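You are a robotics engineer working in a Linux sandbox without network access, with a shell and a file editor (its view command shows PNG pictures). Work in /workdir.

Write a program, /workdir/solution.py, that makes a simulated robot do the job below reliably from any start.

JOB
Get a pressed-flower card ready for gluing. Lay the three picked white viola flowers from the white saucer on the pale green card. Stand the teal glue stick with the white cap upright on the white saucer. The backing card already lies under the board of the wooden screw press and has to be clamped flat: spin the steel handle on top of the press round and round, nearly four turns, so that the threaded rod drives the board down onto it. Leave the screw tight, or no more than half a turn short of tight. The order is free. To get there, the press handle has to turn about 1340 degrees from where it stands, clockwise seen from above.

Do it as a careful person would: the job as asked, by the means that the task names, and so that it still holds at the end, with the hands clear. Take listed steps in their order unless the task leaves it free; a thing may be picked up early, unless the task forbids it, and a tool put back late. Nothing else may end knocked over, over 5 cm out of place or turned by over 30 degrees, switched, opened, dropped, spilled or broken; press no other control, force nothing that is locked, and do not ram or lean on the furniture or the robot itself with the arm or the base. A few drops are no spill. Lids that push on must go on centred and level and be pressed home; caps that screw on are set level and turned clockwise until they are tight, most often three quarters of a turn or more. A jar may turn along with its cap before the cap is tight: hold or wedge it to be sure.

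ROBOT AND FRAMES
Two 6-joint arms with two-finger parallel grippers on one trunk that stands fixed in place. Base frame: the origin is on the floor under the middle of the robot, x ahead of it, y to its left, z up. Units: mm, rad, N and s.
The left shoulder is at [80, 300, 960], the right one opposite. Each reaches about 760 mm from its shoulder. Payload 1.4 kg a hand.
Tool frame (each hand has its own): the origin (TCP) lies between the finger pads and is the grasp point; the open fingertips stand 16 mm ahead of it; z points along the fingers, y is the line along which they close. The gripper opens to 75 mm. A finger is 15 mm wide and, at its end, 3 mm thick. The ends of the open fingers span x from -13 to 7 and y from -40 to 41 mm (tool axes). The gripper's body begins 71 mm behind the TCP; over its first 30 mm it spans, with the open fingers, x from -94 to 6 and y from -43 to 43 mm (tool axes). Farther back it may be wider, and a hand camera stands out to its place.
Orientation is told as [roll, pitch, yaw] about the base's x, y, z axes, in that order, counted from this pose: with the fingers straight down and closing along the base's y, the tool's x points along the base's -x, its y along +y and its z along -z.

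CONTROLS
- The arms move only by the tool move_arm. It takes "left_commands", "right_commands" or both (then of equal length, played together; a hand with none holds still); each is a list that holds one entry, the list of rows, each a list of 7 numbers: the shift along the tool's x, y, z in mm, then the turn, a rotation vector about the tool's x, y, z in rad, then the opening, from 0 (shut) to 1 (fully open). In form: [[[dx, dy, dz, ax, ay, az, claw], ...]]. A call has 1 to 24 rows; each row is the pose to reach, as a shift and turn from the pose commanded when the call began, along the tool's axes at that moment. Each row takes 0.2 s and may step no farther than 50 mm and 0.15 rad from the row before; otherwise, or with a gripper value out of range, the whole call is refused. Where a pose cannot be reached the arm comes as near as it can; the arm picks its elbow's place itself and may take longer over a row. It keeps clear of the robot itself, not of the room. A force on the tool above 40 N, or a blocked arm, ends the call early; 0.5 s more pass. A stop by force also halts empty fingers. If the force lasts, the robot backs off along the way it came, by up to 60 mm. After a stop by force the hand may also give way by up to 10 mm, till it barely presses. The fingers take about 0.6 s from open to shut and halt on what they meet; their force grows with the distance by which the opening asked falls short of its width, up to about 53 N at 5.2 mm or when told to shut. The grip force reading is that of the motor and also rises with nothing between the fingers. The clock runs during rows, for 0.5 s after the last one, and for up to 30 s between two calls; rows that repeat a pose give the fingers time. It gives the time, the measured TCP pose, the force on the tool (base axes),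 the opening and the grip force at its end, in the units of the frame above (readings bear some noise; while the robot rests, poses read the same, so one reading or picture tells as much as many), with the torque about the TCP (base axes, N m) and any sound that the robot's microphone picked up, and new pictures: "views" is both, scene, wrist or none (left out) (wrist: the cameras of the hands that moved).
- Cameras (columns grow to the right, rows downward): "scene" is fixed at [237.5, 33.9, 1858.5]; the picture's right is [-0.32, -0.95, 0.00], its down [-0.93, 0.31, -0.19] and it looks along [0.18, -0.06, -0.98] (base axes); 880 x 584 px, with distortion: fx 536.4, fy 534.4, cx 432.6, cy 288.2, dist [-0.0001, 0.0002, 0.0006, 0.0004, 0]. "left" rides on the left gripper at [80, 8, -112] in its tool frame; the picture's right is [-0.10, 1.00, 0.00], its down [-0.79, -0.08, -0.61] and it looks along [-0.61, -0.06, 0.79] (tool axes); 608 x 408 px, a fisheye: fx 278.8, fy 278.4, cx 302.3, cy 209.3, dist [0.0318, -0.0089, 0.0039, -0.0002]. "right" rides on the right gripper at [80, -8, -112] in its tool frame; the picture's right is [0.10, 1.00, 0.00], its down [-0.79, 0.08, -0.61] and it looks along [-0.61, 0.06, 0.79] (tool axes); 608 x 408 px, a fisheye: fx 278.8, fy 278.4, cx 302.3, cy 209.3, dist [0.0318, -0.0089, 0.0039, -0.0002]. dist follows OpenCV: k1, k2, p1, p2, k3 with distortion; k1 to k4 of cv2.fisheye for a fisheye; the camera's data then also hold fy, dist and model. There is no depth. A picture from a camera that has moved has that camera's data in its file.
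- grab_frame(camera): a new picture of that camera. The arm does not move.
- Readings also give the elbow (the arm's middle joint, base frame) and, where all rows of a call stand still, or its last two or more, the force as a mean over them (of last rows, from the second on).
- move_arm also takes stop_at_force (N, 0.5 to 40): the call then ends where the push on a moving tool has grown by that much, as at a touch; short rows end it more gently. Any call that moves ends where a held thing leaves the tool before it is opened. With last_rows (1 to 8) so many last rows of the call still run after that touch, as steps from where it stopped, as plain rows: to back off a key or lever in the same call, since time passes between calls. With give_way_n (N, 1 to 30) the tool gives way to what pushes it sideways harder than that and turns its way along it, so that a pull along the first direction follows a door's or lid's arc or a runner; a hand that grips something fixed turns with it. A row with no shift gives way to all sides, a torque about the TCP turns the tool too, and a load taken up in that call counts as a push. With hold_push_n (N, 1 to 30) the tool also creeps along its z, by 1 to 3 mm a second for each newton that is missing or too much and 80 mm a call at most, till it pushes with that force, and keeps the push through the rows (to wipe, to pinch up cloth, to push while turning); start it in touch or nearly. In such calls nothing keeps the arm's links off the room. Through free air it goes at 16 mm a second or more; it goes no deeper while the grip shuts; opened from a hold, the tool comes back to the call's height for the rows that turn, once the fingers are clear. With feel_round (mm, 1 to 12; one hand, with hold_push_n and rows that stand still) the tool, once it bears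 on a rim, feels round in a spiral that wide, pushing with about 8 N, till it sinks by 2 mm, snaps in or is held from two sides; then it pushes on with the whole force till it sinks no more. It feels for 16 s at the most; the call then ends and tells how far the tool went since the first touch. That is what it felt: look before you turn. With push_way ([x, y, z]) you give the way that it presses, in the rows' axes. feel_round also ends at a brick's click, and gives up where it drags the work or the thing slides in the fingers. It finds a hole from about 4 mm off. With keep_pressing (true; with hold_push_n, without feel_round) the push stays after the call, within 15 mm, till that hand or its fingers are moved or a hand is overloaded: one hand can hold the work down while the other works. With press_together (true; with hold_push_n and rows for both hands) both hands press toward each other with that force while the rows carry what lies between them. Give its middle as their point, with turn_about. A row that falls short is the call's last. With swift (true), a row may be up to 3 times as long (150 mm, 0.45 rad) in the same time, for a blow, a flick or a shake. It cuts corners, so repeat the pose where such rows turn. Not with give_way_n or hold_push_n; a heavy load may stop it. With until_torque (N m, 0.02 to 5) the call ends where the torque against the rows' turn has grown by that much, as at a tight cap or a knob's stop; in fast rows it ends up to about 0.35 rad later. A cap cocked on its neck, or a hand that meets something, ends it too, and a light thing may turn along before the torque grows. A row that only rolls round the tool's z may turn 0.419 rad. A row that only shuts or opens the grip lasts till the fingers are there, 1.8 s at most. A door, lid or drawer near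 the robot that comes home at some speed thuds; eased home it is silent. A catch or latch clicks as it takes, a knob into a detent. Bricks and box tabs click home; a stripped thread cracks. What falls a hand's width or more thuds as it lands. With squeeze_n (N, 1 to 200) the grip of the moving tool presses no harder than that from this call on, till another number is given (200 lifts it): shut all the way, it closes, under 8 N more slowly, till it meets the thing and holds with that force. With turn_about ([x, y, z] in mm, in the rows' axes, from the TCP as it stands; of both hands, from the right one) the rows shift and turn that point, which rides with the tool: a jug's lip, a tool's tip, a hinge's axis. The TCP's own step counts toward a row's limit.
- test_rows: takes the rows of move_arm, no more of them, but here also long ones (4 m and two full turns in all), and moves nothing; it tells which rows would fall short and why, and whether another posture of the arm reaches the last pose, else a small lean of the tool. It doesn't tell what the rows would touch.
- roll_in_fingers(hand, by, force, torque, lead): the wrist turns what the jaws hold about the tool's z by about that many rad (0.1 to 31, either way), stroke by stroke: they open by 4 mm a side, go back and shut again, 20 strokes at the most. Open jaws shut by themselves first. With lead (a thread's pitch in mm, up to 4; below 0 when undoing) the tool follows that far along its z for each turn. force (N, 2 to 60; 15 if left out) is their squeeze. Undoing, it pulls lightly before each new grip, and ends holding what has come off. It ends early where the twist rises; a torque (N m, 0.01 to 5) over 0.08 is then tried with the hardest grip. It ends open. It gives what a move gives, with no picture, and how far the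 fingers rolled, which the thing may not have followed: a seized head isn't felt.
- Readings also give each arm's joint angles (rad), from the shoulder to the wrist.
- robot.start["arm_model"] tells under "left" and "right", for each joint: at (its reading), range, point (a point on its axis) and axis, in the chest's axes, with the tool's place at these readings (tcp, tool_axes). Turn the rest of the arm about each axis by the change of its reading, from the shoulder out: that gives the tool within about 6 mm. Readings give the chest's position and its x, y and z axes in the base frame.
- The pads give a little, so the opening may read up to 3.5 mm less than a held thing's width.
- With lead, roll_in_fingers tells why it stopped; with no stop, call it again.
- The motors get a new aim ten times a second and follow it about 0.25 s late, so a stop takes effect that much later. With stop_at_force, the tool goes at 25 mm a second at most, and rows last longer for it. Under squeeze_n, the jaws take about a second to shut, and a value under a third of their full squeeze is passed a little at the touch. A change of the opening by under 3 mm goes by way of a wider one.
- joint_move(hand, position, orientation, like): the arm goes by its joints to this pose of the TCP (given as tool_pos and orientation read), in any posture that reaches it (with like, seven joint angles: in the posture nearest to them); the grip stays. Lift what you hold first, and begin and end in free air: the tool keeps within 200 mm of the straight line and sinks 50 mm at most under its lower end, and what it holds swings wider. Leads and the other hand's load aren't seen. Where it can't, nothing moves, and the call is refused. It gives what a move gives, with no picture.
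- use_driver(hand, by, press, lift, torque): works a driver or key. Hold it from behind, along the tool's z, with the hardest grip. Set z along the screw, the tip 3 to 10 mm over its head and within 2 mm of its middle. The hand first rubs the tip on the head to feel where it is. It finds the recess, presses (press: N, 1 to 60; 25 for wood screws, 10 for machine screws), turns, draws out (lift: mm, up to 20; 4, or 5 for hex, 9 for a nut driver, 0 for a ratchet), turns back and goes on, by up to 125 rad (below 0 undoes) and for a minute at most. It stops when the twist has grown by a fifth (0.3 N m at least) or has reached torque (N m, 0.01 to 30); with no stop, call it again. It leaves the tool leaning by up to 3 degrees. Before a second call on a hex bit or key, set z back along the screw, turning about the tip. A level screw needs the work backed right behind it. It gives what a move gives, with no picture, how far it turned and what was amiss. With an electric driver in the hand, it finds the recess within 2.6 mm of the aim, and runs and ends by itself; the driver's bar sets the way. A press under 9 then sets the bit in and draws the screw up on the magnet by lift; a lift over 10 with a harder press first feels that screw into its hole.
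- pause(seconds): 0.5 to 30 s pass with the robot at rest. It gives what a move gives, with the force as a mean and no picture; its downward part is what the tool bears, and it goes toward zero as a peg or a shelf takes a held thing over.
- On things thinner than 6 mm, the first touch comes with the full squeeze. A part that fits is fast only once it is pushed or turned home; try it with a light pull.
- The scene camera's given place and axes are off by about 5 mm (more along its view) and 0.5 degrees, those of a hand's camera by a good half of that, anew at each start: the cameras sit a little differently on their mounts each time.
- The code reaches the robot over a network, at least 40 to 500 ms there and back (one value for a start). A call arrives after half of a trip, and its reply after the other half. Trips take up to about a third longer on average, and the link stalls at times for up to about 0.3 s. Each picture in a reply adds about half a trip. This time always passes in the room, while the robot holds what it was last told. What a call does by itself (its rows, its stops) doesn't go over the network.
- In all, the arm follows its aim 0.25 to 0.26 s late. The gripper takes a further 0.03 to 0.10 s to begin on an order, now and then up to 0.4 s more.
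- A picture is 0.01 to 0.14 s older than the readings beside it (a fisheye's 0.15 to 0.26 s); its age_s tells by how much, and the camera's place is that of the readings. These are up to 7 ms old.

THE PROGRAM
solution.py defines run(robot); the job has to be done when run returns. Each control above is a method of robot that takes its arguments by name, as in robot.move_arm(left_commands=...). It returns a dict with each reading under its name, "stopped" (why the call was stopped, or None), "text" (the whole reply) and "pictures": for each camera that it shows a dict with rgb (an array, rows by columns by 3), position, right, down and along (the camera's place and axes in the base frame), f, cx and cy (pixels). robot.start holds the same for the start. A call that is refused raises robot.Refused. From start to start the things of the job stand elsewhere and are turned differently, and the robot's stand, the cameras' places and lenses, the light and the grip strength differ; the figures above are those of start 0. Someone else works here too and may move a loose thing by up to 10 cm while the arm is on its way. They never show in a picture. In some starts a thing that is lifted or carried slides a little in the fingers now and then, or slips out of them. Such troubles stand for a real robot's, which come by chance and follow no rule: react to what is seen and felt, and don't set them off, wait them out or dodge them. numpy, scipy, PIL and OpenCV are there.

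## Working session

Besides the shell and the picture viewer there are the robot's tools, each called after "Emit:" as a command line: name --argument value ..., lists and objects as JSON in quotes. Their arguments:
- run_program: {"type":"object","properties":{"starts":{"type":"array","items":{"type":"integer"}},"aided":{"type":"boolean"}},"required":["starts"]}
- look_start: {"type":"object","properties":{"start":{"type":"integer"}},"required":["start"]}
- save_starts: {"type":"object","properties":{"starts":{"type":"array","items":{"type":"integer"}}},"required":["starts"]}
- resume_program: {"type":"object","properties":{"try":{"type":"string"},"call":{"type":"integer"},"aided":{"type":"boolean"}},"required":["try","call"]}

Start 0 reads:
time: 0.0
left_tool_pos: [397.3, 300.6, 884.9]
left_orientation: [-0.001, -0.002, -0.004]
left_force: [-0.4, 0.0, 0.0]
left_ft_torque: [0.0, 0.01, -0.01]
left_gripper_width: 75.1
left_gripper_force: 0.0
left_joint angles: [-0.002, 0.466, 0.0, 1.627, 1.045, 1.569, -0.003]
left_elbow: [198.9, 300.1, 1195.9]
right_tool_pos: [396.9, -300.1, 884.0]
right_orientation: [0.005, 0.002, 0.002]
right_force: [-0.3, 0.3, 0.4]
right_ft_torque: [-0.03, 0.01, -0.02]
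right_gripper_width: 75.1
right_gripper_force: 0.0
right_joint angles: [-0.002, 0.469, 0.0, 1.628, 1.045, 1.566, -0.005]
right_elbow: [198.9, -299.9, 1196.1]
chest position: [-0.0, -0.0, 959.8]
chest axes: [[1.0, 0.0, 0.0], [0.0, 1.0, 0.0], [0.0, 0.0, 1.0]]
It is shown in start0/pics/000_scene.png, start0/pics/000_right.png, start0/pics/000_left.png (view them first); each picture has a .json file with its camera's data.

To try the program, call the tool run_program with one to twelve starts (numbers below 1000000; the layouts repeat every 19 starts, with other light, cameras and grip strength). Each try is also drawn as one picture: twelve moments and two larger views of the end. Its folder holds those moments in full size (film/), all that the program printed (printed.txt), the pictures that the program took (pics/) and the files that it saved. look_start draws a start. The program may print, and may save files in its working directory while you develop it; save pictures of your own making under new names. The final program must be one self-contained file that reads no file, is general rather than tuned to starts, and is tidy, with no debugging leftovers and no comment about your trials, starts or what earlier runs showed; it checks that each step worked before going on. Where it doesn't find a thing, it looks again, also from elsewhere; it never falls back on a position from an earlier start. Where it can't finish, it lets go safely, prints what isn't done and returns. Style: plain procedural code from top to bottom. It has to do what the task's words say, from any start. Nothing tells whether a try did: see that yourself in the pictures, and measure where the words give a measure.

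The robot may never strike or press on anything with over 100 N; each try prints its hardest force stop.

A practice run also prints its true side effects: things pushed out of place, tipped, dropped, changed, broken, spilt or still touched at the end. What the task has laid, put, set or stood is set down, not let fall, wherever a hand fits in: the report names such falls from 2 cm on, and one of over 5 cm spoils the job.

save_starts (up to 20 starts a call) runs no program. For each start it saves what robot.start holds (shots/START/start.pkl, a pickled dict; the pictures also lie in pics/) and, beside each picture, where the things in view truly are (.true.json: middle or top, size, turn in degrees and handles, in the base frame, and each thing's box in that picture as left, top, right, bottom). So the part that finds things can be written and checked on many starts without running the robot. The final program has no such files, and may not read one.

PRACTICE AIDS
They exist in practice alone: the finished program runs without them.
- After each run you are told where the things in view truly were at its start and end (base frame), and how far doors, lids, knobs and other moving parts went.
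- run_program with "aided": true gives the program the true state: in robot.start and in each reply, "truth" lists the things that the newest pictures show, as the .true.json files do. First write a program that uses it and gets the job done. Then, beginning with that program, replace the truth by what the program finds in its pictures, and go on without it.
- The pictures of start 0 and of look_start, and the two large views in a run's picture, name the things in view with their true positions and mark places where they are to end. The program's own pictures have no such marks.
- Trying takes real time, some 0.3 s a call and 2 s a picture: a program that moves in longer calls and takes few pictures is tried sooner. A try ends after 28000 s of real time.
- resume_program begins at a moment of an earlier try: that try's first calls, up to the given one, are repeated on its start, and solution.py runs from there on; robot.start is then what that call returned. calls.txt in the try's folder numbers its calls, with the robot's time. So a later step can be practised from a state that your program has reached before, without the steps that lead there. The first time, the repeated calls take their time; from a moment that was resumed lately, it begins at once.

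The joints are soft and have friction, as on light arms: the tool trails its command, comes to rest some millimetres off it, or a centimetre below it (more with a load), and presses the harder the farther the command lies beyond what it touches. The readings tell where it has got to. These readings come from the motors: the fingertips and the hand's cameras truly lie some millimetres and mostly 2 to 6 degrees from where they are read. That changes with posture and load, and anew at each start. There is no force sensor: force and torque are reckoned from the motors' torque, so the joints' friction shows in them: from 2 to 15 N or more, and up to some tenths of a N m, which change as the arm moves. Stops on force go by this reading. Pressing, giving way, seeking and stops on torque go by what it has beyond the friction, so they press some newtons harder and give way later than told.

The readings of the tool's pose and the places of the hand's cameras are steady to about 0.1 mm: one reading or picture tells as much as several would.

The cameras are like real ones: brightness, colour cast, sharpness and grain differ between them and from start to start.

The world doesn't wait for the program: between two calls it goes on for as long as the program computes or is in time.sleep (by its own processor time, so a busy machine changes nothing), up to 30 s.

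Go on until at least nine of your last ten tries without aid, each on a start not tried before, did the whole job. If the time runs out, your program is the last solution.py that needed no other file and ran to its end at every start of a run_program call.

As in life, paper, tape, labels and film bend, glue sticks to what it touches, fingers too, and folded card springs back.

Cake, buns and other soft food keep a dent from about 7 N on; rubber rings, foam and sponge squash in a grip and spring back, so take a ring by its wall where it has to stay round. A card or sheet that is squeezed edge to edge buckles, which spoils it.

```bash
cd /workdir; ls -laR . | head -50; cat start0/pics/*.json; nproc; free -g; python3 -c "import cv2, numpy, scipy; print(cv2.__version__, numpy.__version__, scipy.__version__)"
```

```text
.:
total 16
drwxr-xr-x  4 agent agent 4096 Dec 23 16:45 .
drwxr-xr-x 22 root  root  4096 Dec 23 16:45 ..
drwxr-xr-x  2 agent agent 4096 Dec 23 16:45 pics
drwxr-xr-x  3 agent agent 4096 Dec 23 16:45 start0

./pics:
total 8
drwxr-xr-x 2 agent agent 4096 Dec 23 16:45 .
drwxr-xr-x 4 agent agent 4096 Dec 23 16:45 ..

./start0:
total 12
drwxr-xr-x 3 agent agent 4096 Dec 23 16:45 .
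drwxr-xr-x 4 agent agent 4096 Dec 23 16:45 ..
drwxr-xr-x 2 agent agent 4096 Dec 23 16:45 pics

./start0/pics:
total 1516
drwxr-xr-x 2 agent agent   4096 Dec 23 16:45 .
drwxr-xr-x 3 agent agent   4096 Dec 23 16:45 ..
-rw-r--r-- 1 agent agent    272 Jan  1  1970 000_left.json
-rw-r--r-- 1 agent agent 391546 Jan  1  1970 000_left.png
-rw-r--r-- 1 agent agent    273 Jan  1  1970 000_right.json
-rw-r--r-- 1 agent agent 349531 Jan  1  1970 000_right.png
-rw-r--r-- 1 agent agent    272 Jan  1  1970 000_scene.json
-rw-r--r-- 1 agent agent 783694 Jan  1  1970 000_scene.png
{"position": [317.2, 308.2, 997.2], "right": [0.0985, 0.9952, 0.0004], "down": [0.7861, -0.078, 0.6132], "along": [0.6103, -0.0601, -0.7899], "f": 278.8, "cx": 302.3, "cy": 209.3, "fy": 278.4, "dist": [0.0318, -0.0089, 0.0039, -0.0002], "model": "fisheye", "age_s": 0.194}{"position": [317.3, -308.4, 996.1], "right": [-0.1016, 0.9948, 0.0076], "down": [0.7878, 0.0757, 0.6113], "along": [0.6076, 0.0681, -0.7914], "f": 278.8, "cx": 302.3, "cy": 209.3, "fy": 278.4, "dist": [0.0318, -0.0089, 0.0039, -0.0002], "model": "fisheye", "age_s": 0.211}{"position": [237.5, 33.9, 1858.5], "right": [-0.3199, -0.9475, 0.0], "down": [-0.9295, 0.3138, -0.1939], "along": [0.1837, -0.062, -0.981], "f": 536.4, "cx": 432.6, "cy": 288.2, "fy": 534.4, "dist": [-0.0001, 0.0002, 0.0006, 0.0004, 0], "model": "radial", "age_s": 0.091}2
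               total        used        free      shared  buff/cache   available
Mem:               3           0           3           0           0           3
Swap:              0           0           0
4.12.0 2.3.5 1.16.1
```

View /workdir/start0/pics/000_scene.png

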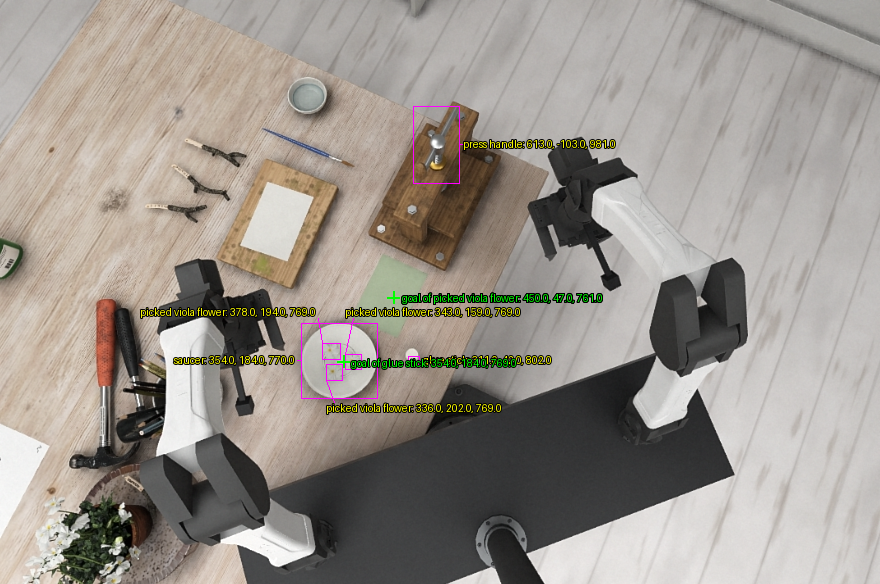

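View /workdir/start0/pics/000_right.png

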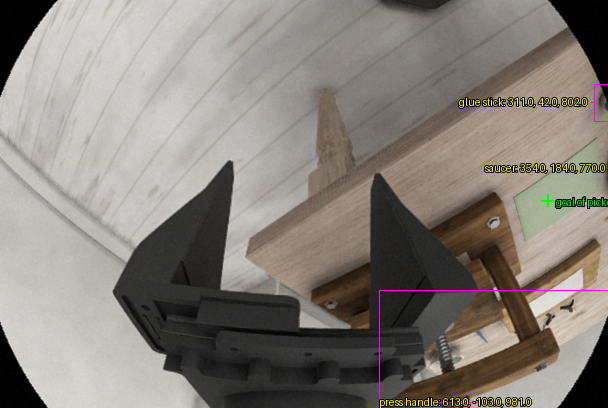

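View /workdir/start0/pics/000_left.png

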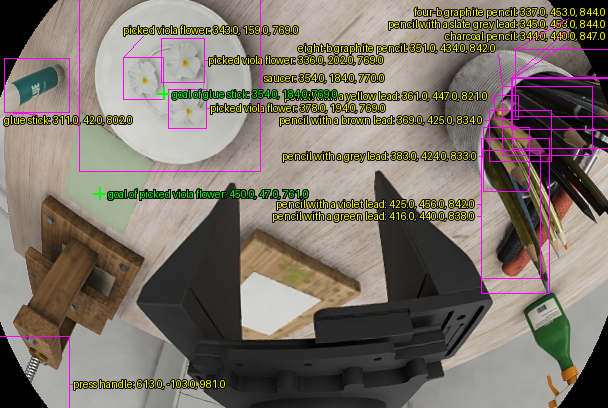

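Emit:
save_starts --starts '[0,1,2,3,4,5,6,7,8,9,10,11,12,13,14,15,16,17,18]'

```text
shots/0: start.pkl, pics/000_scene.true.json, pics/000_right.true.json, pics/000_left.true.json
shots/1: start.pkl, pics/000_scene.true.json, pics/000_right.true.json, pics/000_left.true.json
shots/2: start.pkl, pics/000_scene.true.json, pics/000_right.true.json, pics/000_left.true.json
shots/3: start.pkl, pics/000_scene.true.json, pics/000_right.true.json, pics/000_left.true.json
shots/4: start.pkl, pics/000_scene.true.json, pics/000_right.true.json, pics/000_left.true.json
shots/5: start.pkl, pics/000_scene.true.json, pics/000_right.true.json, pics/000_left.true.json
shots/6: start.pkl, pics/000_scene.true.json, pics/000_right.true.json, pics/000_left.true.json
shots/7: start.pkl, pics/000_scene.true.json, pics/000_right.true.json, pics/000_left.true.json
shots/8: start.pkl, pics/000_scene.true.json, pics/000_right.true.json, pics/000_left.true.json
shots/9: start.pkl, pics/000_scene.true.json, pics/000_right.true.json, pics/000_left.true.json
shots/10: start.pkl, pics/000_scene.true.json, pics/000_right.true.json, pics/000_left.true.json
shots/11: start.pkl, pics/000_scene.true.json, pics/000_right.true.json, pics/000_left.true.json
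shots/12: start.pkl, pics/000_scene.true.json, pics/000_right.true.json, pics/000_left.true.json
shots/13: start.pkl, pics/000_scene.true.json, pics/000_right.true.json, pics/000_left.true.json
shots/14: start.pkl, pics/000_scene.true.json, pics/000_right.true.json, pics/000_left.true.json
shots/15: start.pkl, pics/000_scene.true.json, pics/000_right.true.json, pics/000_left.true.json
shots/16: start.pkl, pics/000_scene.true.json, pics/000_right.true.json, pics/000_left.true.json
shots/17: start.pkl, pics/000_scene.true.json, pics/000_right.true.json, pics/000_left.true.json
shots/18: start.pkl, pics/000_scene.true.json, pics/000_right.true.json, pics/000_left.true.json
```

```bash
cd /workdir; ls -R shots/0; cat shots/0/pics/000_scene.true.json; echo; python3 -c "
import pickle,pprint
d=pickle.load(open('shots/0/start.pkl','rb'))
for k,v in d.items():
    if k=='pictures':
        for c,p in v.items():
            print(c,{a:(b.shape if hasattr(b,'shape') else b) for a,b in p.items()})
    else:
        print(k); pprint.pprint(v)
"
```

```text
shots/0:
pics
start.pkl

shots/0/pics:
000_left.json
000_left.png
000_left.true.json
000_right.json
000_right.png
000_right.true.json
000_scene.json
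000_scene.png
000_scene.true.json
{"time_s": 0.0, "things": [{"name": "picked viola flower", "centre": [336.0, 202.0, 769.0], "size": [31.0, 29.0, 6.0], "yaw": 135.0, "tilt": 0, "foot_top_z": [766.0, 772.0], "box": [326, 364, 342, 380]}, {"name": "green mount board", "top": [450.0, 47.0, 761.0], "size": [120.0, 80.0], "yaw": -47.0}, {"name": "picked viola flower", "centre": [343.0, 159.0, 769.0], "size": [31.0, 29.0, 6.0], "yaw": 135.0, "tilt": 0, "foot_top_z": [766.0, 772.0], "box": [345, 354, 361, 369]}, {"name": "picked viola flower", "centre": [378.0, 194.0, 769.0], "size": [31.0, 29.0, 6.0], "yaw": 135.0, "tilt": 0, "foot_top_z": [766.0, 772.0], "box": [322, 343, 340, 359]}, {"name": "glue stick", "centre": [311.0, 42.0, 802.0], "size": [24.0, 24.0, 84.0], "yaw": 135.0, "tilt": 0, "foot_top_z": [760.0, 843.0], "box": [408, 356, 419, 364]}, {"name": "saucer", "centre": [354.0, 184.0, 770.0], "size": [150.0, 148.0, 20.0], "yaw": 135.0, "tilt": 0, "foot_top_z": [760.0, 780.0], "box": [301, 323, 377, 398]}, {"name": "press handle", "centre": [613.0, -103.0, 981.0], "handles": [[574.0, -65.0, 1038.0]], "moves": "turns", "axis": [0.0, 0.0, -1.0], "pivot": [622.0, -113.0, 1010.0], "now": 1080.0, "shut_open": [0.0, 2520.0], "box": [413, 106, 459, 183]}, {"name": "pencil with a grey lead", "centre": [383.0, 424.0, 833.0], "size": [134.0, 7.0, 7.0], "yaw": -87.0, "tilt": 81, "foot_top_z": [766.0, 900.0]}, {"name": "pencil with a brown lead", "centre": [369.0, 425.0, 834.0], "size": [134.0, 7.0, 7.0], "yaw": -121.0, "tilt": 82, "foot_top_z": [767.0, 901.0]}, {"name": "eight-b graphite pencil", "centre": [351.0, 434.0, 842.0], "size": [152.0, 8.0, 8.0], "yaw": -95.0, "tilt": 84, "foot_top_z": [766.0, 918.0]}, {"name": "pencil with a green lead", "centre": [416.0, 440.0, 838.0],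 "size": [149.0, 7.0, 7.0], "yaw": 18.0, "tilt": 95, "foot_top_z": [766.0, 911.0]}, {"name": "charcoal pencil", "centre": [344.0, 440.0, 847.0], "size": [162.0, 7.0, 7.0], "yaw": 57.0, "tilt": 83, "foot_top_z": [767.0, 928.0]}, {"name": "pencil with a violet lead", "centre": [425.0, 456.0, 842.0], "size": [154.0, 7.0, 7.0], "yaw": -23.0, "tilt": 83, "foot_top_z": [766.0, 919.0]}, {"name": "pencil with a slate grey lead", "centre": [345.0, 453.0, 844.0], "size": [158.0, 8.0, 8.0], "yaw": -122.0, "tilt": 77, "foot_top_z": [766.0, 922.0]}, {"name": "pencil with a yellow lead", "centre": [361.0, 447.0, 821.0], "size": [144.0, 7.0, 7.0], "yaw": -99.0, "tilt": 48, "foot_top_z": [765.0, 876.0]}, {"name": "four-b graphite pencil", "centre": [337.0, 453.0, 844.0], "size": [157.0, 7.0, 7.0], "yaw": -159.0, "tilt": 79, "foot_top_z": [766.0, 922.0]}]}
stopped
None
text
('time: 0.0\n'
 'left_tool_pos: [397.3, 300.6, 884.9]\n'
 'left_orientation: [-0.001, -0.002, -0.004]\n'
 'left_force: [-0.4, 0.0, 0.0]\n'
 'left_ft_torque: [0.0, 0.01, -0.01]\n'
 'left_gripper_width: 75.1\n'
 'left_gripper_force: 0.0\n'
 'left_joint angles: [-0.002, 0.466, 0.0, 1.627, 1.045, 1.569, -0.003]\n'
 'left_elbow: [198.9, 300.1, 1195.9]\n'
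 'right_tool_pos: [396.9, -300.1, 884.0]\n'
 'right_orientation: [0.005, 0.002, 0.002]\n'
 'right_force: [-0.3, 0.3, 0.4]\n'
 'right_ft_torque: [-0.03, 0.01, -0.02]\n'
 'right_gripper_width: 75.1\n'
 'right_gripper_force: 0.0\n'
 'right_joint angles: [-0.002, 0.469, 0.0, 1.628, 1.045, 1.566, -0.005]\n'
 'right_elbow: [198.9, -299.9, 1196.1]\n'
 'chest position: [-0.0, -0.0, 959.8]\n'
 'chest axes: [[1.0, 0.0, 0.0], [0.0, 1.0, 0.0], [0.0, 0.0, 1.0]]')
time
0.0
left_tool_pos
[397.3, 300.6, 884.9]
left_orientation
[-0.001, -0.002, -0.004]
left_force
[-0.4, 0.0, 0.0]
left_ft_torque
[0.0, 0.01, -0.01]
left_gripper_width
75.1
left_gripper_force
0.0
left_joint angles
[-0.002, 0.466, 0.0, 1.627, 1.045, 1.569, -0.003]
left_elbow
[198.9, 300.1, 1195.9]
right_tool_pos
[396.9, -300.1, 884.0]
right_orientation
[0.005, 0.002, 0.002]
right_force
[-0.3, 0.3, 0.4]
right_ft_torque
[-0.03, 0.01, -0.02]
right_gripper_width
75.1
right_gripper_force
0.0
right_joint angles
[-0.002, 0.469, 0.0, 1.628, 1.045, 1.566, -0.005]
right_elbow
[198.9, -299.9, 1196.1]
chest position
[-0.0, -0.0, 959.8]
chest axes
[[1.0, 0.0, 0.0], [0.0, 1.0, 0.0], [0.0, 0.0, 1.0]]
scene {'position': (3,), 'right': (3,), 'down': (3,), 'along': (3,), 'f': 536.4, 'cx': 432.6, 'cy': 288.2, 'fy': 534.4, 'dist': (5,), 'model': 'radial', 'age_s': 0.091, 'rgb': (584, 880, 3)}
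right {'position': (3,), 'right': (3,), 'down': (3,), 'along': (3,), 'f': 278.8, 'cx': 302.3, 'cy': 209.3, 'fy': 278.4, 'dist': (4,), 'model': 'fisheye', 'age_s': 0.211, 'rgb': (408, 608, 3)}
left {'position': (3,), 'right': (3,), 'down': (3,), 'along': (3,), 'f': 278.8, 'cx': 302.3, 'cy': 209.3, 'fy': 278.4, 'dist': (4,), 'model': 'fisheye', 'age_s': 0.194, 'rgb': (408, 608, 3)}
arm_model
{'left': {'at': [-0.0014, 0.4667, 0.0, 1.62717, 1.04598, 1.56957, -0.00419],
          'axis': [[0.0, 0.0, -1.0],
                   [-0.0015, 1.0, 0.0],
                   [0.0, 0.0, 0.0],
                   [-0.0015, 1.0, 0.0],
                   [-0.0015, 1.0, 0.0],
                   [1.0, 0.0015, 0.0018],
                   [-0.0018, 0.0012, 1.0]],
          'point': [[60.0, 300.0, -40.9],
                    [80.0, 300.0, 0.0],
                    [80.0, 300.0, 0.0],
                    [198.8, 300.2, 235.8],
                    [441.0, 300.5, 165.4],
                    [480.6, 300.6, 91.5],
                    [441.2, 300.5, 56.1]],
          'range': [[-2.58309, 3.01942],
                    [-1.53589, 2.05949],
                    [0.0, 0.0],
                    [0.03491, 3.05433],
                    [-1.53589, 1.53589],
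                    [0.03491, 3.10669],
                    [-2.05949, 2.05949]],
          'slides': [False, False, False, False, False, False, False],
          'tcp': [397.4, 300.5, -75.0],
          'tool_axes': [[-1.0, 0.0026, -0.0018],
                        [0.0026, 1.0, -0.0012],
                        [0.0018, -0.0012, -1.0]]},
 'right': {'at': [-0.00244, 0.4688, 0.0, 1.62857, 1.0458, 1.56486, -0.00489],
           'axis': [[0.0, 0.0, 1.0],
                    [0.0025, 1.0, 0.0],
                    [0.0, 0.0, 0.0],
                    [0.0025, 1.0, 0.0],
                    [0.0025, 1.0, 0.0],
                    [-1.0, 0.0025, 0.0016],
                    [-0.0016, 0.0059, -1.0]],
           'point': [[60.0, -300.0, -40.9],
                     [80.0, -300.0, 0.0],
                     [80.0, -300.0, 0.0],
                     [199.3, -300.3, 235.5],
                     [441.2, -300.9, 164.3],
                     [480.6, -301.1, 90.2],
                     [441.1, -300.8, 55.0]],
           'range': [[-2.58309, 3.01942],
                     [-1.53589, 2.05949],
                     [0.0, 0.0],
                     [0.03491, 3.05433],
                     [-1.53589, 1.53589],
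                     [0.03491, 3.10669],
                     [-2.05949, 2.05949]],
           'slides': [False, False, False, False, False, False, False],
           'tcp': [396.8, -300.1, -76.0],
           'tool_axes': [[-1.0, -0.0023, 0.0016],
                         [-0.0023, 1.0, 0.0059],
                         [-0.0016, 0.0059, -1.0]]}}
```

```bash
cd /workdir; python3 -c "
import json,pickle
for s in range(19):
    t=json.load(open(f'shots/{s}/pics/000_scene.true.json'))
    d=pickle.load(open(f'shots/{s}/start.pkl','rb'))
    print('---',s, d['left_tool_pos'], d['right_tool_pos'], d['chest position'], d['pictures']['scene']['position'], d['pictures']['scene']['f'], d['pictures']['scene']['rgb'].shape)
    for x in t['things']:
        if 'pencil' in x['name']: continue
        x=dict(x); x.pop('box',None)
        print('  ',x)
" | cut -c1-260
python3 -c "
import cv2,numpy as np
ims=[cv2.imread(f'/workdir/shots/{s}/pics/000_scene.png') for s in range(19)]
for k in range(5):
    sub=ims[4*k:4*k+4]
    while len(sub)<4: sub.append(np.zeros_like(ims[0]))
    cv2.imwrite(f'/tmp/m{k}.png',np.vstack([np.hstack(sub[:2]),np.hstack(sub[2:])]))
"
```

```text
--- 0 [397.3, 300.6, 884.9] [396.9, -300.1, 884.0] [-0.0, -0.0, 959.8] [ 237.5   33.9 1858.5] 536.4 (584, 880, 3)
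   {'name': 'picked viola flower', 'centre': [336.0, 202.0, 769.0], 'size': [31.0, 29.0, 6.0], 'yaw': 135.0, 'tilt': 0, 'foot_top_z': [766.0, 772.0]}
   {'name': 'green mount board', 'top': [450.0, 47.0, 761.0], 'size': [120.0, 80.0], 'yaw': -47.0}
   {'name': 'picked viola flower', 'centre': [343.0, 159.0, 769.0], 'size': [31.0, 29.0, 6.0], 'yaw': 135.0, 'tilt': 0, 'foot_top_z': [766.0, 772.0]}
   {'name': 'picked viola flower', 'centre': [378.0, 194.0, 769.0], 'size': [31.0, 29.0, 6.0], 'yaw': 135.0, 'tilt': 0, 'foot_top_z': [766.0, 772.0]}
   {'name': 'glue stick', 'centre': [311.0, 42.0, 802.0], 'size': [24.0, 24.0, 84.0], 'yaw': 135.0, 'tilt': 0, 'foot_top_z': [760.0, 843.0]}
   {'name': 'saucer', 'centre': [354.0, 184.0, 770.0], 'size': [150.0, 148.0, 20.0], 'yaw': 135.0, 'tilt': 0, 'foot_top_z': [760.0, 780.0]}
   {'name': 'press handle', 'centre': [613.0, -103.0, 981.0], 'handles': [[574.0, -65.0, 1038.0]], 'moves': 'turns', 'axis': [0.0, 0.0, -1.0], 'pivot': [622.0, -113.0, 1010.0], 'now': 1080.0, 'shut_open': [0.0, 2520.0]}
--- 1 [397.4, 302.5, 885.3] [396.3, -300.4, 884.3] [-0.1, 0.0, 959.9] [ 295.2   13.  1865.4] 574.2 (584, 880, 3)
   {'name': 'picked viola flower', 'centre': [407.0, 202.0, 769.0], 'size': [31.0, 29.0, 6.0], 'yaw': 135.0, 'tilt': 0, 'foot_top_z': [766.0, 772.0]}
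   {'name': 'green mount board', 'top': [512.0, -14.0, 761.0], 'size': [120.0, 80.0], 'yaw': -132.0}
   {'name': 'picked viola flower', 'centre': [414.0, 159.0, 769.0], 'size': [31.0, 29.0, 6.0], 'yaw': 135.0, 'tilt': 0, 'foot_top_z': [766.0, 772.0]}
   {'name': 'picked viola flower', 'centre': [449.0, 194.0, 769.0], 'size': [31.0, 29.0, 6.0], 'yaw': 135.0, 'tilt': 0, 'foot_top_z': [766.0, 772.0]}
   {'name': 'glue stick', 'centre': [382.0, 42.0, 802.0], 'size': [24.0, 24.0, 84.0], 'yaw': 135.0, 'tilt': 0, 'foot_top_z': [760.0, 843.0]}
   {'name': 'saucer', 'centre': [424.0, 184.0, 770.0], 'size': [150.0, 148.0, 20.0], 'yaw': 135.0, 'tilt': 0, 'foot_top_z': [760.0, 780.0]}
   {'name': 'press handle', 'centre': [683.0, -103.0, 981.0], 'handles': [[645.0, -65.0, 1038.0]], 'moves': 'turns', 'axis': [0.0, 0.0, -1.0], 'pivot': [693.0, -113.0, 1010.0], 'now': 1080.0, 'shut_open': [0.0, 2520.0]}
--- 2 [397.0, 300.4, 888.3] [398.8, -301.4, 884.7] [-0.1, -0.0, 959.9] [ 193.2 -142.8 1825.4] 683.1 (584, 880, 3)
   {'name': 'picked viola flower', 'centre': [371.0, 237.0, 769.0], 'size': [31.0, 29.0, 6.0], 'yaw': 135.0, 'tilt': 0, 'foot_top_z': [766.0, 772.0]}
   {'name': 'green mount board', 'top': [511.0, 122.0, 761.0], 'size': [120.0, 80.0], 'yaw': -141.0}
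   {'name': 'picked viola flower', 'centre': [378.0, 194.0, 769.0], 'size': [31.0, 29.0, 6.0], 'yaw': 135.0, 'tilt': 0, 'foot_top_z': [766.0, 772.0]}
   {'name': 'picked viola flower', 'centre': [414.0, 230.0, 769.0], 'size': [31.0, 29.0, 6.0], 'yaw': 135.0, 'tilt': 0, 'foot_top_z': [766.0, 772.0]}
   {'name': 'glue stick', 'centre': [346.0, 78.0, 802.0], 'size': [24.0, 24.0, 84.0], 'yaw': 135.0, 'tilt': 0, 'foot_top_z': [760.0, 843.0]}
   {'name': 'saucer', 'centre': [389.0, 219.0, 770.0], 'size': [150.0, 148.0, 20.0], 'yaw': 135.0, 'tilt': 0, 'foot_top_z': [760.0, 780.0]}
   {'name': 'press handle', 'centre': [648.0, -68.0, 981.0], 'handles': [[610.0, -30.0, 1038.0]], 'moves': 'turns', 'axis': [0.0, 0.0, -1.0], 'pivot': [658.0, -78.0, 1010.0], 'now': 1080.0, 'shut_open': [0.0, 2520.0]}
--- 3 [398.0, 299.8, 885.5] [397.7, -300.2, 884.3] [0.1, -0.1, 960.1] [ 517.6 -258.7 1804.5] 776.5 (584, 880, 3)
   {'name': 'picked viola flower', 'centre': [336.0, 202.0, 769.0], 'size': [31.0, 29.0, 6.0], 'yaw': 135.0, 'tilt': 0, 'foot_top_z': [766.0, 772.0]}
   {'name': 'green mount board', 'top': [464.0, 45.0, 761.0], 'size': [120.0, 80.0], 'yaw': 122.0}
   {'name': 'picked viola flower', 'centre': [343.0, 159.0, 769.0], 'size': [31.0, 29.0, 6.0], 'yaw': 135.0, 'tilt': 0, 'foot_top_z': [766.0, 772.0]}
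   {'name': 'picked viola flower', 'centre': [378.0, 194.0, 769.0], 'size': [31.0, 29.0, 6.0], 'yaw': 135.0, 'tilt': 0, 'foot_top_z': [766.0, 772.0]}
   {'name': 'glue stick', 'centre': [311.0, 42.0, 802.0], 'size': [24.0, 24.0, 84.0], 'yaw': 135.0, 'tilt': 0, 'foot_top_z': [760.0, 843.0]}
   {'name': 'saucer', 'centre': [354.0, 184.0, 770.0], 'size': [150.0, 148.0, 20.0], 'yaw': 135.0, 'tilt': 0, 'foot_top_z': [760.0, 780.0]}
   {'name': 'press handle', 'centre': [613.0, -103.0, 981.0], 'handles': [[574.0, -65.0, 1038.0]], 'moves': 'turns', 'axis': [0.0, 0.0, -1.0], 'pivot': [622.0, -113.0, 1010.0], 'now': 1080.0, 'shut_open': [0.0, 2520.0]}
--- 4 [393.1, 299.7, 891.0] [397.3, -302.3, 884.5] [-0.1, 0.1, 960.0] [ 204.5   17.9 1851.9] 555.4 (584, 880, 3)
   {'name': 'picked viola flower', 'centre': [336.0, 202.0, 769.0], 'size': [31.0, 29.0, 6.0], 'yaw': 135.0, 'tilt': 0, 'foot_top_z': [766.0, 772.0]}
   {'name': 'green mount board', 'top': [518.0, 88.0, 761.0], 'size': [120.0, 80.0], 'yaw': -157.0}
   {'name': 'picked viola flower', 'centre': [343.0, 159.0, 769.0], 'size': [31.0, 29.0, 6.0], 'yaw': 135.0, 'tilt': 0, 'foot_top_z': [766.0, 772.0]}
   {'name': 'picked viola flower', 'centre': [378.0, 194.0, 769.0], 'size': [31.0, 29.0, 6.0], 'yaw': 135.0, 'tilt': 0, 'foot_top_z': [766.0, 772.0]}
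   {'name': 'glue stick', 'centre': [311.0, 42.0, 802.0], 'size': [24.0, 24.0, 84.0], 'yaw': 135.0, 'tilt': 0, 'foot_top_z': [760.0, 843.0]}
   {'name': 'saucer', 'centre': [354.0, 184.0, 770.0], 'size': [150.0, 148.0, 20.0], 'yaw': 135.0, 'tilt': 0, 'foot_top_z': [760.0, 780.0]}
   {'name': 'press handle', 'centre': [613.0, -103.0, 981.0], 'handles': [[574.0, -65.0, 1038.0]], 'moves': 'turns', 'axis': [0.0, 0.0, -1.0], 'pivot': [622.0, -113.0, 1010.0], 'now': 1080.0, 'shut_open': [0.0, 2520.0]}
--- 5 [397.8, 300.4, 885.6] [398.0, -302.8, 884.6] [-0.0, 0.0, 960.1] [ 341.3 -117.7 1863.2] 776.5 (584, 880, 3)
   {'name': 'picked viola flower', 'centre': [301.0, 166.0, 769.0], 'size': [31.0, 29.0, 6.0], 'yaw': 135.0, 'tilt': 0, 'foot_top_z': [766.0, 772.0]}
   {'name': 'green mount board', 'top': [460.0, 6.0, 761.0], 'size': [120.0, 80.0], 'yaw': -136.0}
   {'name': 'picked viola flower', 'centre': [308.0, 124.0, 769.0], 'size': [31.0, 29.0, 6.0], 'yaw': 135.0, 'tilt': 0, 'foot_top_z': [766.0, 772.0]}
   {'name': 'picked viola flower', 'centre': [343.0, 159.0, 769.0], 'size': [31.0, 29.0, 6.0], 'yaw': 135.0, 'tilt': 0, 'foot_top_z': [766.0, 772.0]}
   {'name': 'glue stick', 'centre': [276.0, 7.0, 802.0], 'size': [24.0, 24.0, 84.0], 'yaw': 135.0, 'tilt': 0, 'foot_top_z': [760.0, 843.0]}
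   {'name': 'saucer', 'centre': [318.0, 148.0, 770.0], 'size': [150.0, 148.0, 20.0], 'yaw': 135.0, 'tilt': 0, 'foot_top_z': [760.0, 780.0]}
   {'name': 'press handle', 'centre': [577.0, -139.0, 981.0], 'handles': [[539.0, -100.0, 1038.0]], 'moves': 'turns', 'axis': [0.0, 0.0, -1.0], 'pivot': [587.0, -148.0, 1010.0], 'now': 1080.0, 'shut_open': [0.0, 2520.0]}
--- 6 [397.4, 299.8, 880.8] [397.2, -299.6, 884.4] [-0.2, 0.0, 960.0] [  32.4   29.4 1800.2] 551.7 (584, 880, 3)
   {'name': 'picked viola flower', 'centre': [336.0, 202.0, 769.0], 'size': [31.0, 29.0, 6.0], 'yaw': 135.0, 'tilt': 0, 'foot_top_z': [766.0, 772.0]}
   {'name': 'green mount board', 'top': [480.0, 64.0, 761.0], 'size': [120.0, 80.0], 'yaw': 134.0}
   {'name': 'picked viola flower', 'centre': [343.0, 159.0, 769.0], 'size': [31.0, 29.0, 6.0], 'yaw': 135.0, 'tilt': 0, 'foot_top_z': [766.0, 772.0]}
   {'name': 'picked viola flower', 'centre': [378.0, 194.0, 769.0], 'size': [31.0, 29.0, 6.0], 'yaw': 135.0, 'tilt': 0, 'foot_top_z': [766.0, 772.0]}
   {'name': 'glue stick', 'centre': [311.0, 42.0, 802.0], 'size': [24.0, 24.0, 84.0], 'yaw': 135.0, 'tilt': 0, 'foot_top_z': [760.0, 843.0]}
   {'name': 'saucer', 'centre': [354.0, 184.0, 770.0], 'size': [150.0, 148.0, 20.0], 'yaw': 135.0, 'tilt': 0, 'foot_top_z': [760.0, 780.0]}
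   {'name': 'press handle', 'centre': [613.0, -103.0, 981.0], 'handles': [[574.0, -65.0, 1038.0]], 'moves': 'turns', 'axis': [0.0, 0.0, -1.0], 'pivot': [622.0, -113.0, 1010.0], 'now': 1080.0, 'shut_open': [0.0, 2520.0]}
--- 7 [393.6, 301.0, 889.8] [398.9, -300.7, 884.5] [0.1, 0.1, 959.9] [ 396.3 -231.  1838.9] 790.9 (584, 880, 3)
   {'name': 'picked viola flower', 'centre': [407.0, 202.0, 769.0], 'size': [31.0, 29.0, 6.0], 'yaw': 135.0, 'tilt': 0, 'foot_top_z': [766.0, 772.0]}
   {'name': 'green mount board', 'top': [521.0, 26.0, 761.0], 'size': [120.0, 80.0], 'yaw': -164.0}
   {'name': 'picked viola flower', 'centre': [414.0, 159.0, 769.0], 'size': [31.0, 29.0, 6.0], 'yaw': 135.0, 'tilt': 0, 'foot_top_z': [766.0, 772.0]}
   {'name': 'picked viola flower', 'centre': [449.0, 194.0, 769.0], 'size': [31.0, 29.0, 6.0], 'yaw': 135.0, 'tilt': 0, 'foot_top_z': [766.0, 772.0]}
   {'name': 'glue stick', 'centre': [382.0, 42.0, 802.0], 'size': [24.0, 24.0, 84.0], 'yaw': 135.0, 'tilt': 0, 'foot_top_z': [760.0, 843.0]}
   {'name': 'saucer', 'centre': [424.0, 184.0, 770.0], 'size': [150.0, 148.0, 20.0], 'yaw': 135.0, 'tilt': 0, 'foot_top_z': [760.0, 780.0]}
   {'name': 'press handle', 'centre': [683.0, -103.0, 981.0], 'handles': [[645.0, -65.0, 1038.0]], 'moves': 'turns', 'axis': [0.0, 0.0, -1.0], 'pivot': [693.0, -113.0, 1010.0], 'now': 1080.0, 'shut_open': [0.0, 2520.0]}
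--- 8 [397.6, 297.9, 888.0] [398.2, -299.7, 884.6] [0.3, -0.1, 959.9] [ 228.   -99.3 1859.2] 663.9 (584, 880, 3)
   {'name': 'picked viola flower', 'centre': [301.0, 166.0, 769.0], 'size': [31.0, 29.0, 6.0], 'yaw': 135.0, 'tilt': 0, 'foot_top_z': [766.0, 772.0]}
   {'name': 'green mount board', 'top': [381.0, -50.0, 761.0], 'size': [120.0, 80.0], 'yaw': -118.0}
   {'name': 'picked viola flower', 'centre': [308.0, 124.0, 769.0], 'size': [31.0, 29.0, 6.0], 'yaw': 135.0, 'tilt': 0, 'foot_top_z': [766.0, 772.0]}
   {'name': 'picked viola flower', 'centre': [343.0, 159.0, 769.0], 'size': [31.0, 29.0, 6.0], 'yaw': 135.0, 'tilt': 0, 'foot_top_z': [766.0, 772.0]}
   {'name': 'glue stick', 'centre': [276.0, 7.0, 802.0], 'size': [24.0, 24.0, 84.0], 'yaw': 135.0, 'tilt': 0, 'foot_top_z': [760.0, 843.0]}
   {'name': 'saucer', 'centre': [318.0, 148.0, 770.0], 'size': [150.0, 148.0, 20.0], 'yaw': 135.0, 'tilt': 0, 'foot_top_z': [760.0, 780.0]}
   {'name': 'press handle', 'centre': [577.0, -139.0, 981.0], 'handles': [[539.0, -100.0, 1038.0]], 'moves': 'turns', 'axis': [0.0, 0.0, -1.0], 'pivot': [587.0, -148.0, 1010.0], 'now': 1080.0, 'shut_open': [0.0, 2520.0]}
--- 9 [397.3, 300.3, 886.0] [398.3, -300.9, 884.4] [-0.2, -0.0, 960.0] [ 194.1 -227.5 1804.3] 785.6 (584, 880, 3)
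   {'name': 'picked viola flower', 'centre': [371.0, 237.0, 769.0], 'size': [31.0, 29.0, 6.0], 'yaw': 135.0, 'tilt': 0, 'foot_top_z': [766.0, 772.0]}
   {'name': 'green mount board', 'top': [494.0, 107.0, 761.0], 'size': [120.0, 80.0], 'yaw': 38.0}
   {'name': 'picked viola flower', 'centre': [378.0, 194.0, 769.0], 'size': [31.0, 29.0, 6.0], 'yaw': 135.0, 'tilt': 0, 'foot_top_z': [766.0, 772.0]}
   {'name': 'picked viola flower', 'centre': [414.0, 230.0, 769.0], 'size': [31.0, 29.0, 6.0], 'yaw': 135.0, 'tilt': 0, 'foot_top_z': [766.0, 772.0]}
   {'name': 'glue stick', 'centre': [346.0, 78.0, 802.0], 'size': [24.0, 24.0, 84.0], 'yaw': 135.0, 'tilt': 0, 'foot_top_z': [760.0, 843.0]}
   {'name': 'saucer', 'centre': [389.0, 219.0, 770.0], 'size': [150.0, 148.0, 20.0], 'yaw': 135.0, 'tilt': 0, 'foot_top_z': [760.0, 780.0]}
   {'name': 'press handle', 'centre': [648.0, -68.0, 981.0], 'handles': [[610.0, -30.0, 1038.0]], 'moves': 'turns', 'axis': [0.0, 0.0, -1.0], 'pivot': [658.0, -78.0, 1010.0], 'now': 1080.0, 'shut_open': [0.0, 2520.0]}
--- 10 [397.5, 299.5, 884.9] [395.7, -299.3, 884.1] [0.1, 0.1, 960.0] [  76.4    7.1 1811.4] 547.7 (584, 880, 3)
   {'name': 'picked viola flower', 'centre': [371.0, 166.0, 769.0], 'size': [31.0, 29.0, 6.0], 'yaw': 135.0, 'tilt': 0, 'foot_top_z': [766.0, 772.0]}
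   {'name': 'green mount board', 'top': [491.0, 7.0, 761.0], 'size': [120.0, 80.0], 'yaw': 33.0}
   {'name': 'picked viola flower', 'centre': [378.0, 124.0, 769.0], 'size': [31.0, 29.0, 6.0], 'yaw': 135.0, 'tilt': 0, 'foot_top_z': [766.0, 772.0]}
   {'name': 'picked viola flower', 'centre': [414.0, 159.0, 769.0], 'size': [31.0, 29.0, 6.0], 'yaw': 135.0, 'tilt': 0, 'foot_top_z': [766.0, 772.0]}
   {'name': 'glue stick', 'centre': [346.0, 7.0, 802.0], 'size': [24.0, 24.0, 84.0], 'yaw': 135.0, 'tilt': 0, 'foot_top_z': [760.0, 843.0]}
   {'name': 'saucer', 'centre': [389.0, 148.0, 770.0], 'size': [150.0, 148.0, 20.0], 'yaw': 135.0, 'tilt': 0, 'foot_top_z': [760.0, 780.0]}
   {'name': 'press handle', 'centre': [648.0, -139.0, 981.0], 'handles': [[610.0, -100.0, 1038.0]], 'moves': 'turns', 'axis': [0.0, 0.0, -1.0], 'pivot': [658.0, -148.0, 1010.0], 'now': 1080.0, 'shut_open': [0.0, 2520.0]}
--- 11 [397.2, 300.1, 884.9] [396.3, -298.3, 884.0] [-0.2, 0.1, 960.1] [ 121.    55.2 1822.2] 551.7 (584, 880, 3)
   {'name': 'picked viola flower', 'centre': [371.0, 237.0, 769.0], 'size': [31.0, 29.0, 6.0], 'yaw': 135.0, 'tilt': 0, 'foot_top_z': [766.0, 772.0]}
   {'name': 'green mount board', 'top': [545.0, 103.0, 761.0], 'size': [120.0, 80.0], 'yaw': -132.0}
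   {'name': 'picked viola flower', 'centre': [378.0, 194.0, 769.0], 'size': [31.0, 29.0, 6.0], 'yaw': 135.0, 'tilt': 0, 'foot_top_z': [766.0, 772.0]}
   {'name': 'picked viola flower', 'centre': [414.0, 230.0, 769.0], 'size': [31.0, 29.0, 6.0], 'yaw': 135.0, 'tilt': 0, 'foot_top_z': [766.0, 772.0]}
   {'name': 'glue stick', 'centre': [346.0, 78.0, 802.0], 'size': [24.0, 24.0, 84.0], 'yaw': 135.0, 'tilt': 0, 'foot_top_z': [760.0, 843.0]}
   {'name': 'saucer', 'centre': [389.0, 219.0, 770.0], 'size': [150.0, 148.0, 20.0], 'yaw': 135.0, 'tilt': 0, 'foot_top_z': [760.0, 780.0]}
   {'name': 'press handle', 'centre': [648.0, -68.0, 981.0], 'handles': [[610.0, -30.0, 1038.0]], 'moves': 'turns', 'axis': [0.0, 0.0, -1.0], 'pivot': [658.0, -78.0, 1010.0], 'now': 1080.0, 'shut_open': [0.0, 2520.0]}
--- 12 [397.6, 302.3, 885.7] [397.3, -301.5, 884.6] [-0.0, 0.0, 960.0] [ 132.2  -73.6 1831. ] 582.6 (584, 880, 3)
   {'name': 'picked viola flower', 'centre': [336.0, 202.0, 769.0], 'size': [31.0, 29.0, 6.0], 'yaw': 135.0, 'tilt': 0, 'foot_top_z': [766.0, 772.0]}
   {'name': 'green mount board', 'top': [426.0, -6.0, 761.0], 'size': [120.0, 80.0], 'yaw': -155.0}
   {'name': 'picked viola flower', 'centre': [343.0, 159.0, 769.0], 'size': [31.0, 29.0, 6.0], 'yaw': 135.0, 'tilt': 0, 'foot_top_z': [766.0, 772.0]}
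   {'name': 'picked viola flower', 'centre': [378.0, 194.0, 769.0], 'size': [31.0, 29.0, 6.0], 'yaw': 135.0, 'tilt': 0, 'foot_top_z': [766.0, 772.0]}
   {'name': 'glue stick', 'centre': [311.0, 42.0, 802.0], 'size': [24.0, 24.0, 84.0], 'yaw': 135.0, 'tilt': 0, 'foot_top_z': [760.0, 843.0]}
   {'name': 'saucer', 'centre': [354.0, 184.0, 770.0], 'size': [150.0, 148.0, 20.0], 'yaw': 135.0, 'tilt': 0, 'foot_top_z': [760.0, 780.0]}
   {'name': 'press handle', 'centre': [613.0, -103.0, 981.0], 'handles': [[574.0, -65.0, 1038.0]], 'moves': 'turns', 'axis': [0.0, 0.0, -1.0], 'pivot': [622.0, -113.0, 1010.0], 'now': 1080.0, 'shut_open': [0.0, 2520.0]}
--- 13 [397.3, 303.2, 885.8] [398.0, -299.0, 884.6] [-0.1, 0.0, 960.0] [ 324.6 -129.5 1844.6] 790.9 (584, 880, 3)
   {'name': 'picked viola flower', 'centre': [265.0, 202.0, 769.0], 'size': [31.0, 29.0, 6.0], 'yaw': 135.0, 'tilt': 0, 'foot_top_z': [766.0, 772.0]}
   {'name': 'green mount board', 'top': [406.0, 71.0, 761.0], 'size': [120.0, 80.0], 'yaw': -131.0}
   {'name': 'picked viola flower', 'centre': [272.0, 159.0, 769.0], 'size': [31.0, 29.0, 6.0], 'yaw': 135.0, 'tilt': 0, 'foot_top_z': [766.0, 772.0]}
   {'name': 'picked viola flower', 'centre': [308.0, 194.0, 769.0], 'size': [31.0, 29.0, 6.0], 'yaw': 135.0, 'tilt': 0, 'foot_top_z': [766.0, 772.0]}
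   {'name': 'glue stick', 'centre': [240.0, 42.0, 802.0], 'size': [24.0, 24.0, 84.0], 'yaw': 135.0, 'tilt': 0, 'foot_top_z': [760.0, 843.0]}
   {'name': 'saucer', 'centre': [283.0, 184.0, 770.0], 'size': [150.0, 148.0, 20.0], 'yaw': 135.0, 'tilt': 0, 'foot_top_z': [760.0, 780.0]}
   {'name': 'press handle', 'centre': [542.0, -103.0, 981.0], 'handles': [[503.0, -65.0, 1038.0]], 'moves': 'turns', 'axis': [0.0, 0.0, -1.0], 'pivot': [552.0, -113.0, 1010.0], 'now': 1080.0, 'shut_open': [0.0, 2520.0]}
--- 14 [398.8, 301.1, 885.8] [397.1, -299.4, 884.0] [-0.0, -0.1, 960.1] [ 171.8  -47.  1849. ] 607.0 (584, 880, 3)
   {'name': 'picked viola flower', 'centre': [336.0, 272.0, 769.0], 'size': [31.0, 29.0, 6.0], 'yaw': 135.0, 'tilt': 0, 'foot_top_z': [766.0, 772.0]}
   {'name': 'green mount board', 'top': [513.0, 148.0, 761.0], 'size': [120.0, 80.0], 'yaw': 56.0}
   {'name': 'picked viola flower', 'centre': [343.0, 230.0, 769.0], 'size': [31.0, 29.0, 6.0], 'yaw': 135.0, 'tilt': 0, 'foot_top_z': [766.0, 772.0]}
   {'name': 'picked viola flower', 'centre': [378.0, 265.0, 769.0], 'size': [31.0, 29.0, 6.0], 'yaw': 135.0, 'tilt': 0, 'foot_top_z': [766.0, 772.0]}
   {'name': 'glue stick', 'centre': [311.0, 113.0, 802.0], 'size': [24.0, 24.0, 84.0], 'yaw': 135.0, 'tilt': 0, 'foot_top_z': [760.0, 843.0]}
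   {'name': 'saucer', 'centre': [354.0, 255.0, 770.0], 'size': [150.0, 148.0, 20.0], 'yaw': 135.0, 'tilt': 0, 'foot_top_z': [760.0, 780.0]}
   {'name': 'press handle', 'centre': [613.0, -33.0, 981.0], 'handles': [[574.0, 6.0, 1038.0]], 'moves': 'turns', 'axis': [0.0, 0.0, -1.0], 'pivot': [622.0, -42.0, 1010.0], 'now': 1080.0, 'shut_open': [0.0, 2520.0]}
   {'name': 'glue stick cap', 'centre': [311.0, 113.0, 841.0], 'size': [24.0, 24.0, 32.0], 'yaw': 135.0, 'tilt': 0, 'foot_top_z': [824.0, 857.0]}
   {'name': 'mount board card', 'centre': [513.0, 148.0, 761.0], 'size': [148.0, 105.0, 1.0], 'yaw': 59.0, 'tilt': 0, 'foot_top_z': [760.0, 761.0]}
--- 15 [397.5, 298.4, 885.9] [397.9, -302.6, 884.6] [-0.1, -0.1, 960.1] [ 192.8  148.1 1840.9] 516.6 (584, 880, 3)
   {'name': 'picked viola flower', 'centre': [336.0, 202.0, 769.0], 'size': [31.0, 29.0, 6.0], 'yaw': 135.0, 'tilt': 0, 'foot_top_z': [766.0, 772.0]}
   {'name': 'green mount board', 'top': [486.0, 43.0, 761.0], 'size': [120.0, 80.0], 'yaw': -128.0}
   {'name': 'picked viola flower', 'centre': [343.0, 159.0, 769.0], 'size': [31.0, 29.0, 6.0], 'yaw': 135.0, 'tilt': 0, 'foot_top_z': [766.0, 772.0]}
   {'name': 'picked viola flower', 'centre': [378.0, 194.0, 769.0], 'size': [31.0, 29.0, 6.0], 'yaw': 135.0, 'tilt': 0, 'foot_top_z': [766.0, 772.0]}
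   {'name': 'glue stick', 'centre': [311.0, 42.0, 802.0], 'size': [24.0, 24.0, 84.0], 'yaw': 135.0, 'tilt': 0, 'foot_top_z': [760.0, 843.0]}
   {'name': 'saucer', 'centre': [354.0, 184.0, 770.0], 'size': [150.0, 148.0, 20.0], 'yaw': 135.0, 'tilt': 0, 'foot_top_z': [760.0, 780.0]}
   {'name': 'press handle', 'centre': [613.0, -103.0, 981.0], 'handles': [[574.0, -65.0, 1038.0]], 'moves': 'turns', 'axis': [0.0, 0.0, -1.0], 'pivot': [622.0, -113.0, 1010.0], 'now': 1080.0, 'shut_open': [0.0, 2520.0]}
--- 16 [397.5, 301.5, 885.7] [398.0, -298.9, 884.6] [0.1, 0.2, 960.0] [ 100.9  106.2 1805. ] 528.5 (584, 880, 3)
   {'name': 'picked viola flower', 'centre': [371.0, 237.0, 769.0], 'size': [31.0, 29.0, 6.0], 'yaw': 135.0, 'tilt': 0, 'foot_top_z': [766.0, 772.0]}
   {'name': 'green mount board', 'top': [542.0, 153.0, 761.0], 'size': [120.0, 80.0], 'yaw': -134.0}
   {'name': 'picked viola flower', 'centre': [378.0, 194.0, 769.0], 'size': [31.0, 29.0, 6.0], 'yaw': 135.0, 'tilt': 0, 'foot_top_z': [766.0, 772.0]}
   {'name': 'picked viola flower', 'centre': [414.0, 230.0, 769.0], 'size': [31.0, 29.0, 6.0], 'yaw': 135.0, 'tilt': 0, 'foot_top_z': [766.0, 772.0]}
   {'name': 'glue stick', 'centre': [346.0, 78.0, 802.0], 'size': [24.0, 24.0, 84.0], 'yaw': 135.0, 'tilt': 0, 'foot_top_z': [760.0, 843.0]}
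   {'name': 'saucer', 'centre': [389.0, 219.0, 770.0], 'size': [150.0, 148.0, 20.0], 'yaw': 135.0, 'tilt': 0, 'foot_top_z': [760.0, 780.0]}
   {'name': 'press handle', 'centre': [648.0, -68.0, 981.0], 'handles': [[610.0, -30.0, 1038.0]], 'moves': 'turns', 'axis': [0.0, 0.0, -1.0], 'pivot': [658.0, -78.0, 1010.0], 'now': 1080.0, 'shut_open': [0.0, 2520.0]}
--- 17 [398.1, 299.6, 885.2] [398.1, -301.1, 884.3] [0.1, 0.1, 960.0] [ 215.7  -22.8 1853.3] 577.0 (584, 880, 3)
   {'name': 'picked viola flower', 'centre': [336.0, 202.0, 769.0], 'size': [31.0, 29.0, 6.0], 'yaw': 135.0, 'tilt': 0, 'foot_top_z': [766.0, 772.0]}
   {'name': 'green mount board', 'top': [522.0, 100.0, 761.0], 'size': [120.0, 80.0], 'yaw': 133.0}
   {'name': 'picked viola flower', 'centre': [343.0, 159.0, 769.0], 'size': [31.0, 29.0, 6.0], 'yaw': 135.0, 'tilt': 0, 'foot_top_z': [766.0, 772.0]}
   {'name': 'picked viola flower', 'centre': [378.0, 194.0, 769.0], 'size': [31.0, 29.0, 6.0], 'yaw': 135.0, 'tilt': 0, 'foot_top_z': [766.0, 772.0]}
   {'name': 'glue stick', 'centre': [311.0, 42.0, 802.0], 'size': [24.0, 24.0, 84.0], 'yaw': 135.0, 'tilt': 0, 'foot_top_z': [760.0, 843.0]}
   {'name': 'saucer', 'centre': [354.0, 184.0, 770.0], 'size': [150.0, 148.0, 20.0], 'yaw': 135.0, 'tilt': 0, 'foot_top_z': [760.0, 780.0]}
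   {'name': 'press handle', 'centre': [613.0, -103.0, 981.0], 'handles': [[574.0, -65.0, 1038.0]], 'moves': 'turns', 'axis': [0.0, 0.0, -1.0], 'pivot': [622.0, -113.0, 1010.0], 'now': 1080.0, 'shut_open': [0.0, 2520.0]}
--- 18 [398.7, 299.8, 892.3] [399.7, -297.1, 889.8] [0.2, -0.2, 959.9] [ 269.  -131.4 2211.6] 790.9 (584, 880, 3)
   {'name': 'picked viola flower', 'centre': [301.0, 166.0, 769.0], 'size': [31.0, 29.0, 6.0], 'yaw': 135.0, 'tilt': 0, 'foot_top_z': [766.0, 772.0]}
   {'name': 'green mount board', 'top': [482.0, 49.0, 761.0], 'size': [120.0, 80.0], 'yaw': -146.0}
   {'name': 'picked viola flower', 'centre': [308.0, 124.0, 769.0], 'size': [31.0, 29.0, 6.0], 'yaw': 135.0, 'tilt': 0, 'foot_top_z': [766.0, 772.0]}
   {'name': 'picked viola flower', 'centre': [343.0, 159.0, 769.0], 'size': [31.0, 29.0, 6.0], 'yaw': 135.0, 'tilt': 0, 'foot_top_z': [766.0, 772.0]}
   {'name': 'glue stick', 'centre': [276.0, 7.0, 802.0], 'size': [24.0, 24.0, 84.0], 'yaw': 135.0, 'tilt': 0, 'foot_top_z': [760.0, 843.0]}
   {'name': 'saucer', 'centre': [318.0, 148.0, 770.0], 'size': [150.0, 148.0, 20.0], 'yaw': 135.0, 'tilt': 0, 'foot_top_z': [760.0, 780.0]}
   {'name': 'press handle', 'centre': [577.0, -139.0, 981.0], 'handles': [[539.0, -100.0, 1038.0]], 'moves': 'turns', 'axis': [0.0, 0.0, -1.0], 'pivot': [587.0, -148.0, 1010.0], 'now': 1080.0, 'shut_open': [0.0, 2520.0]}
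```

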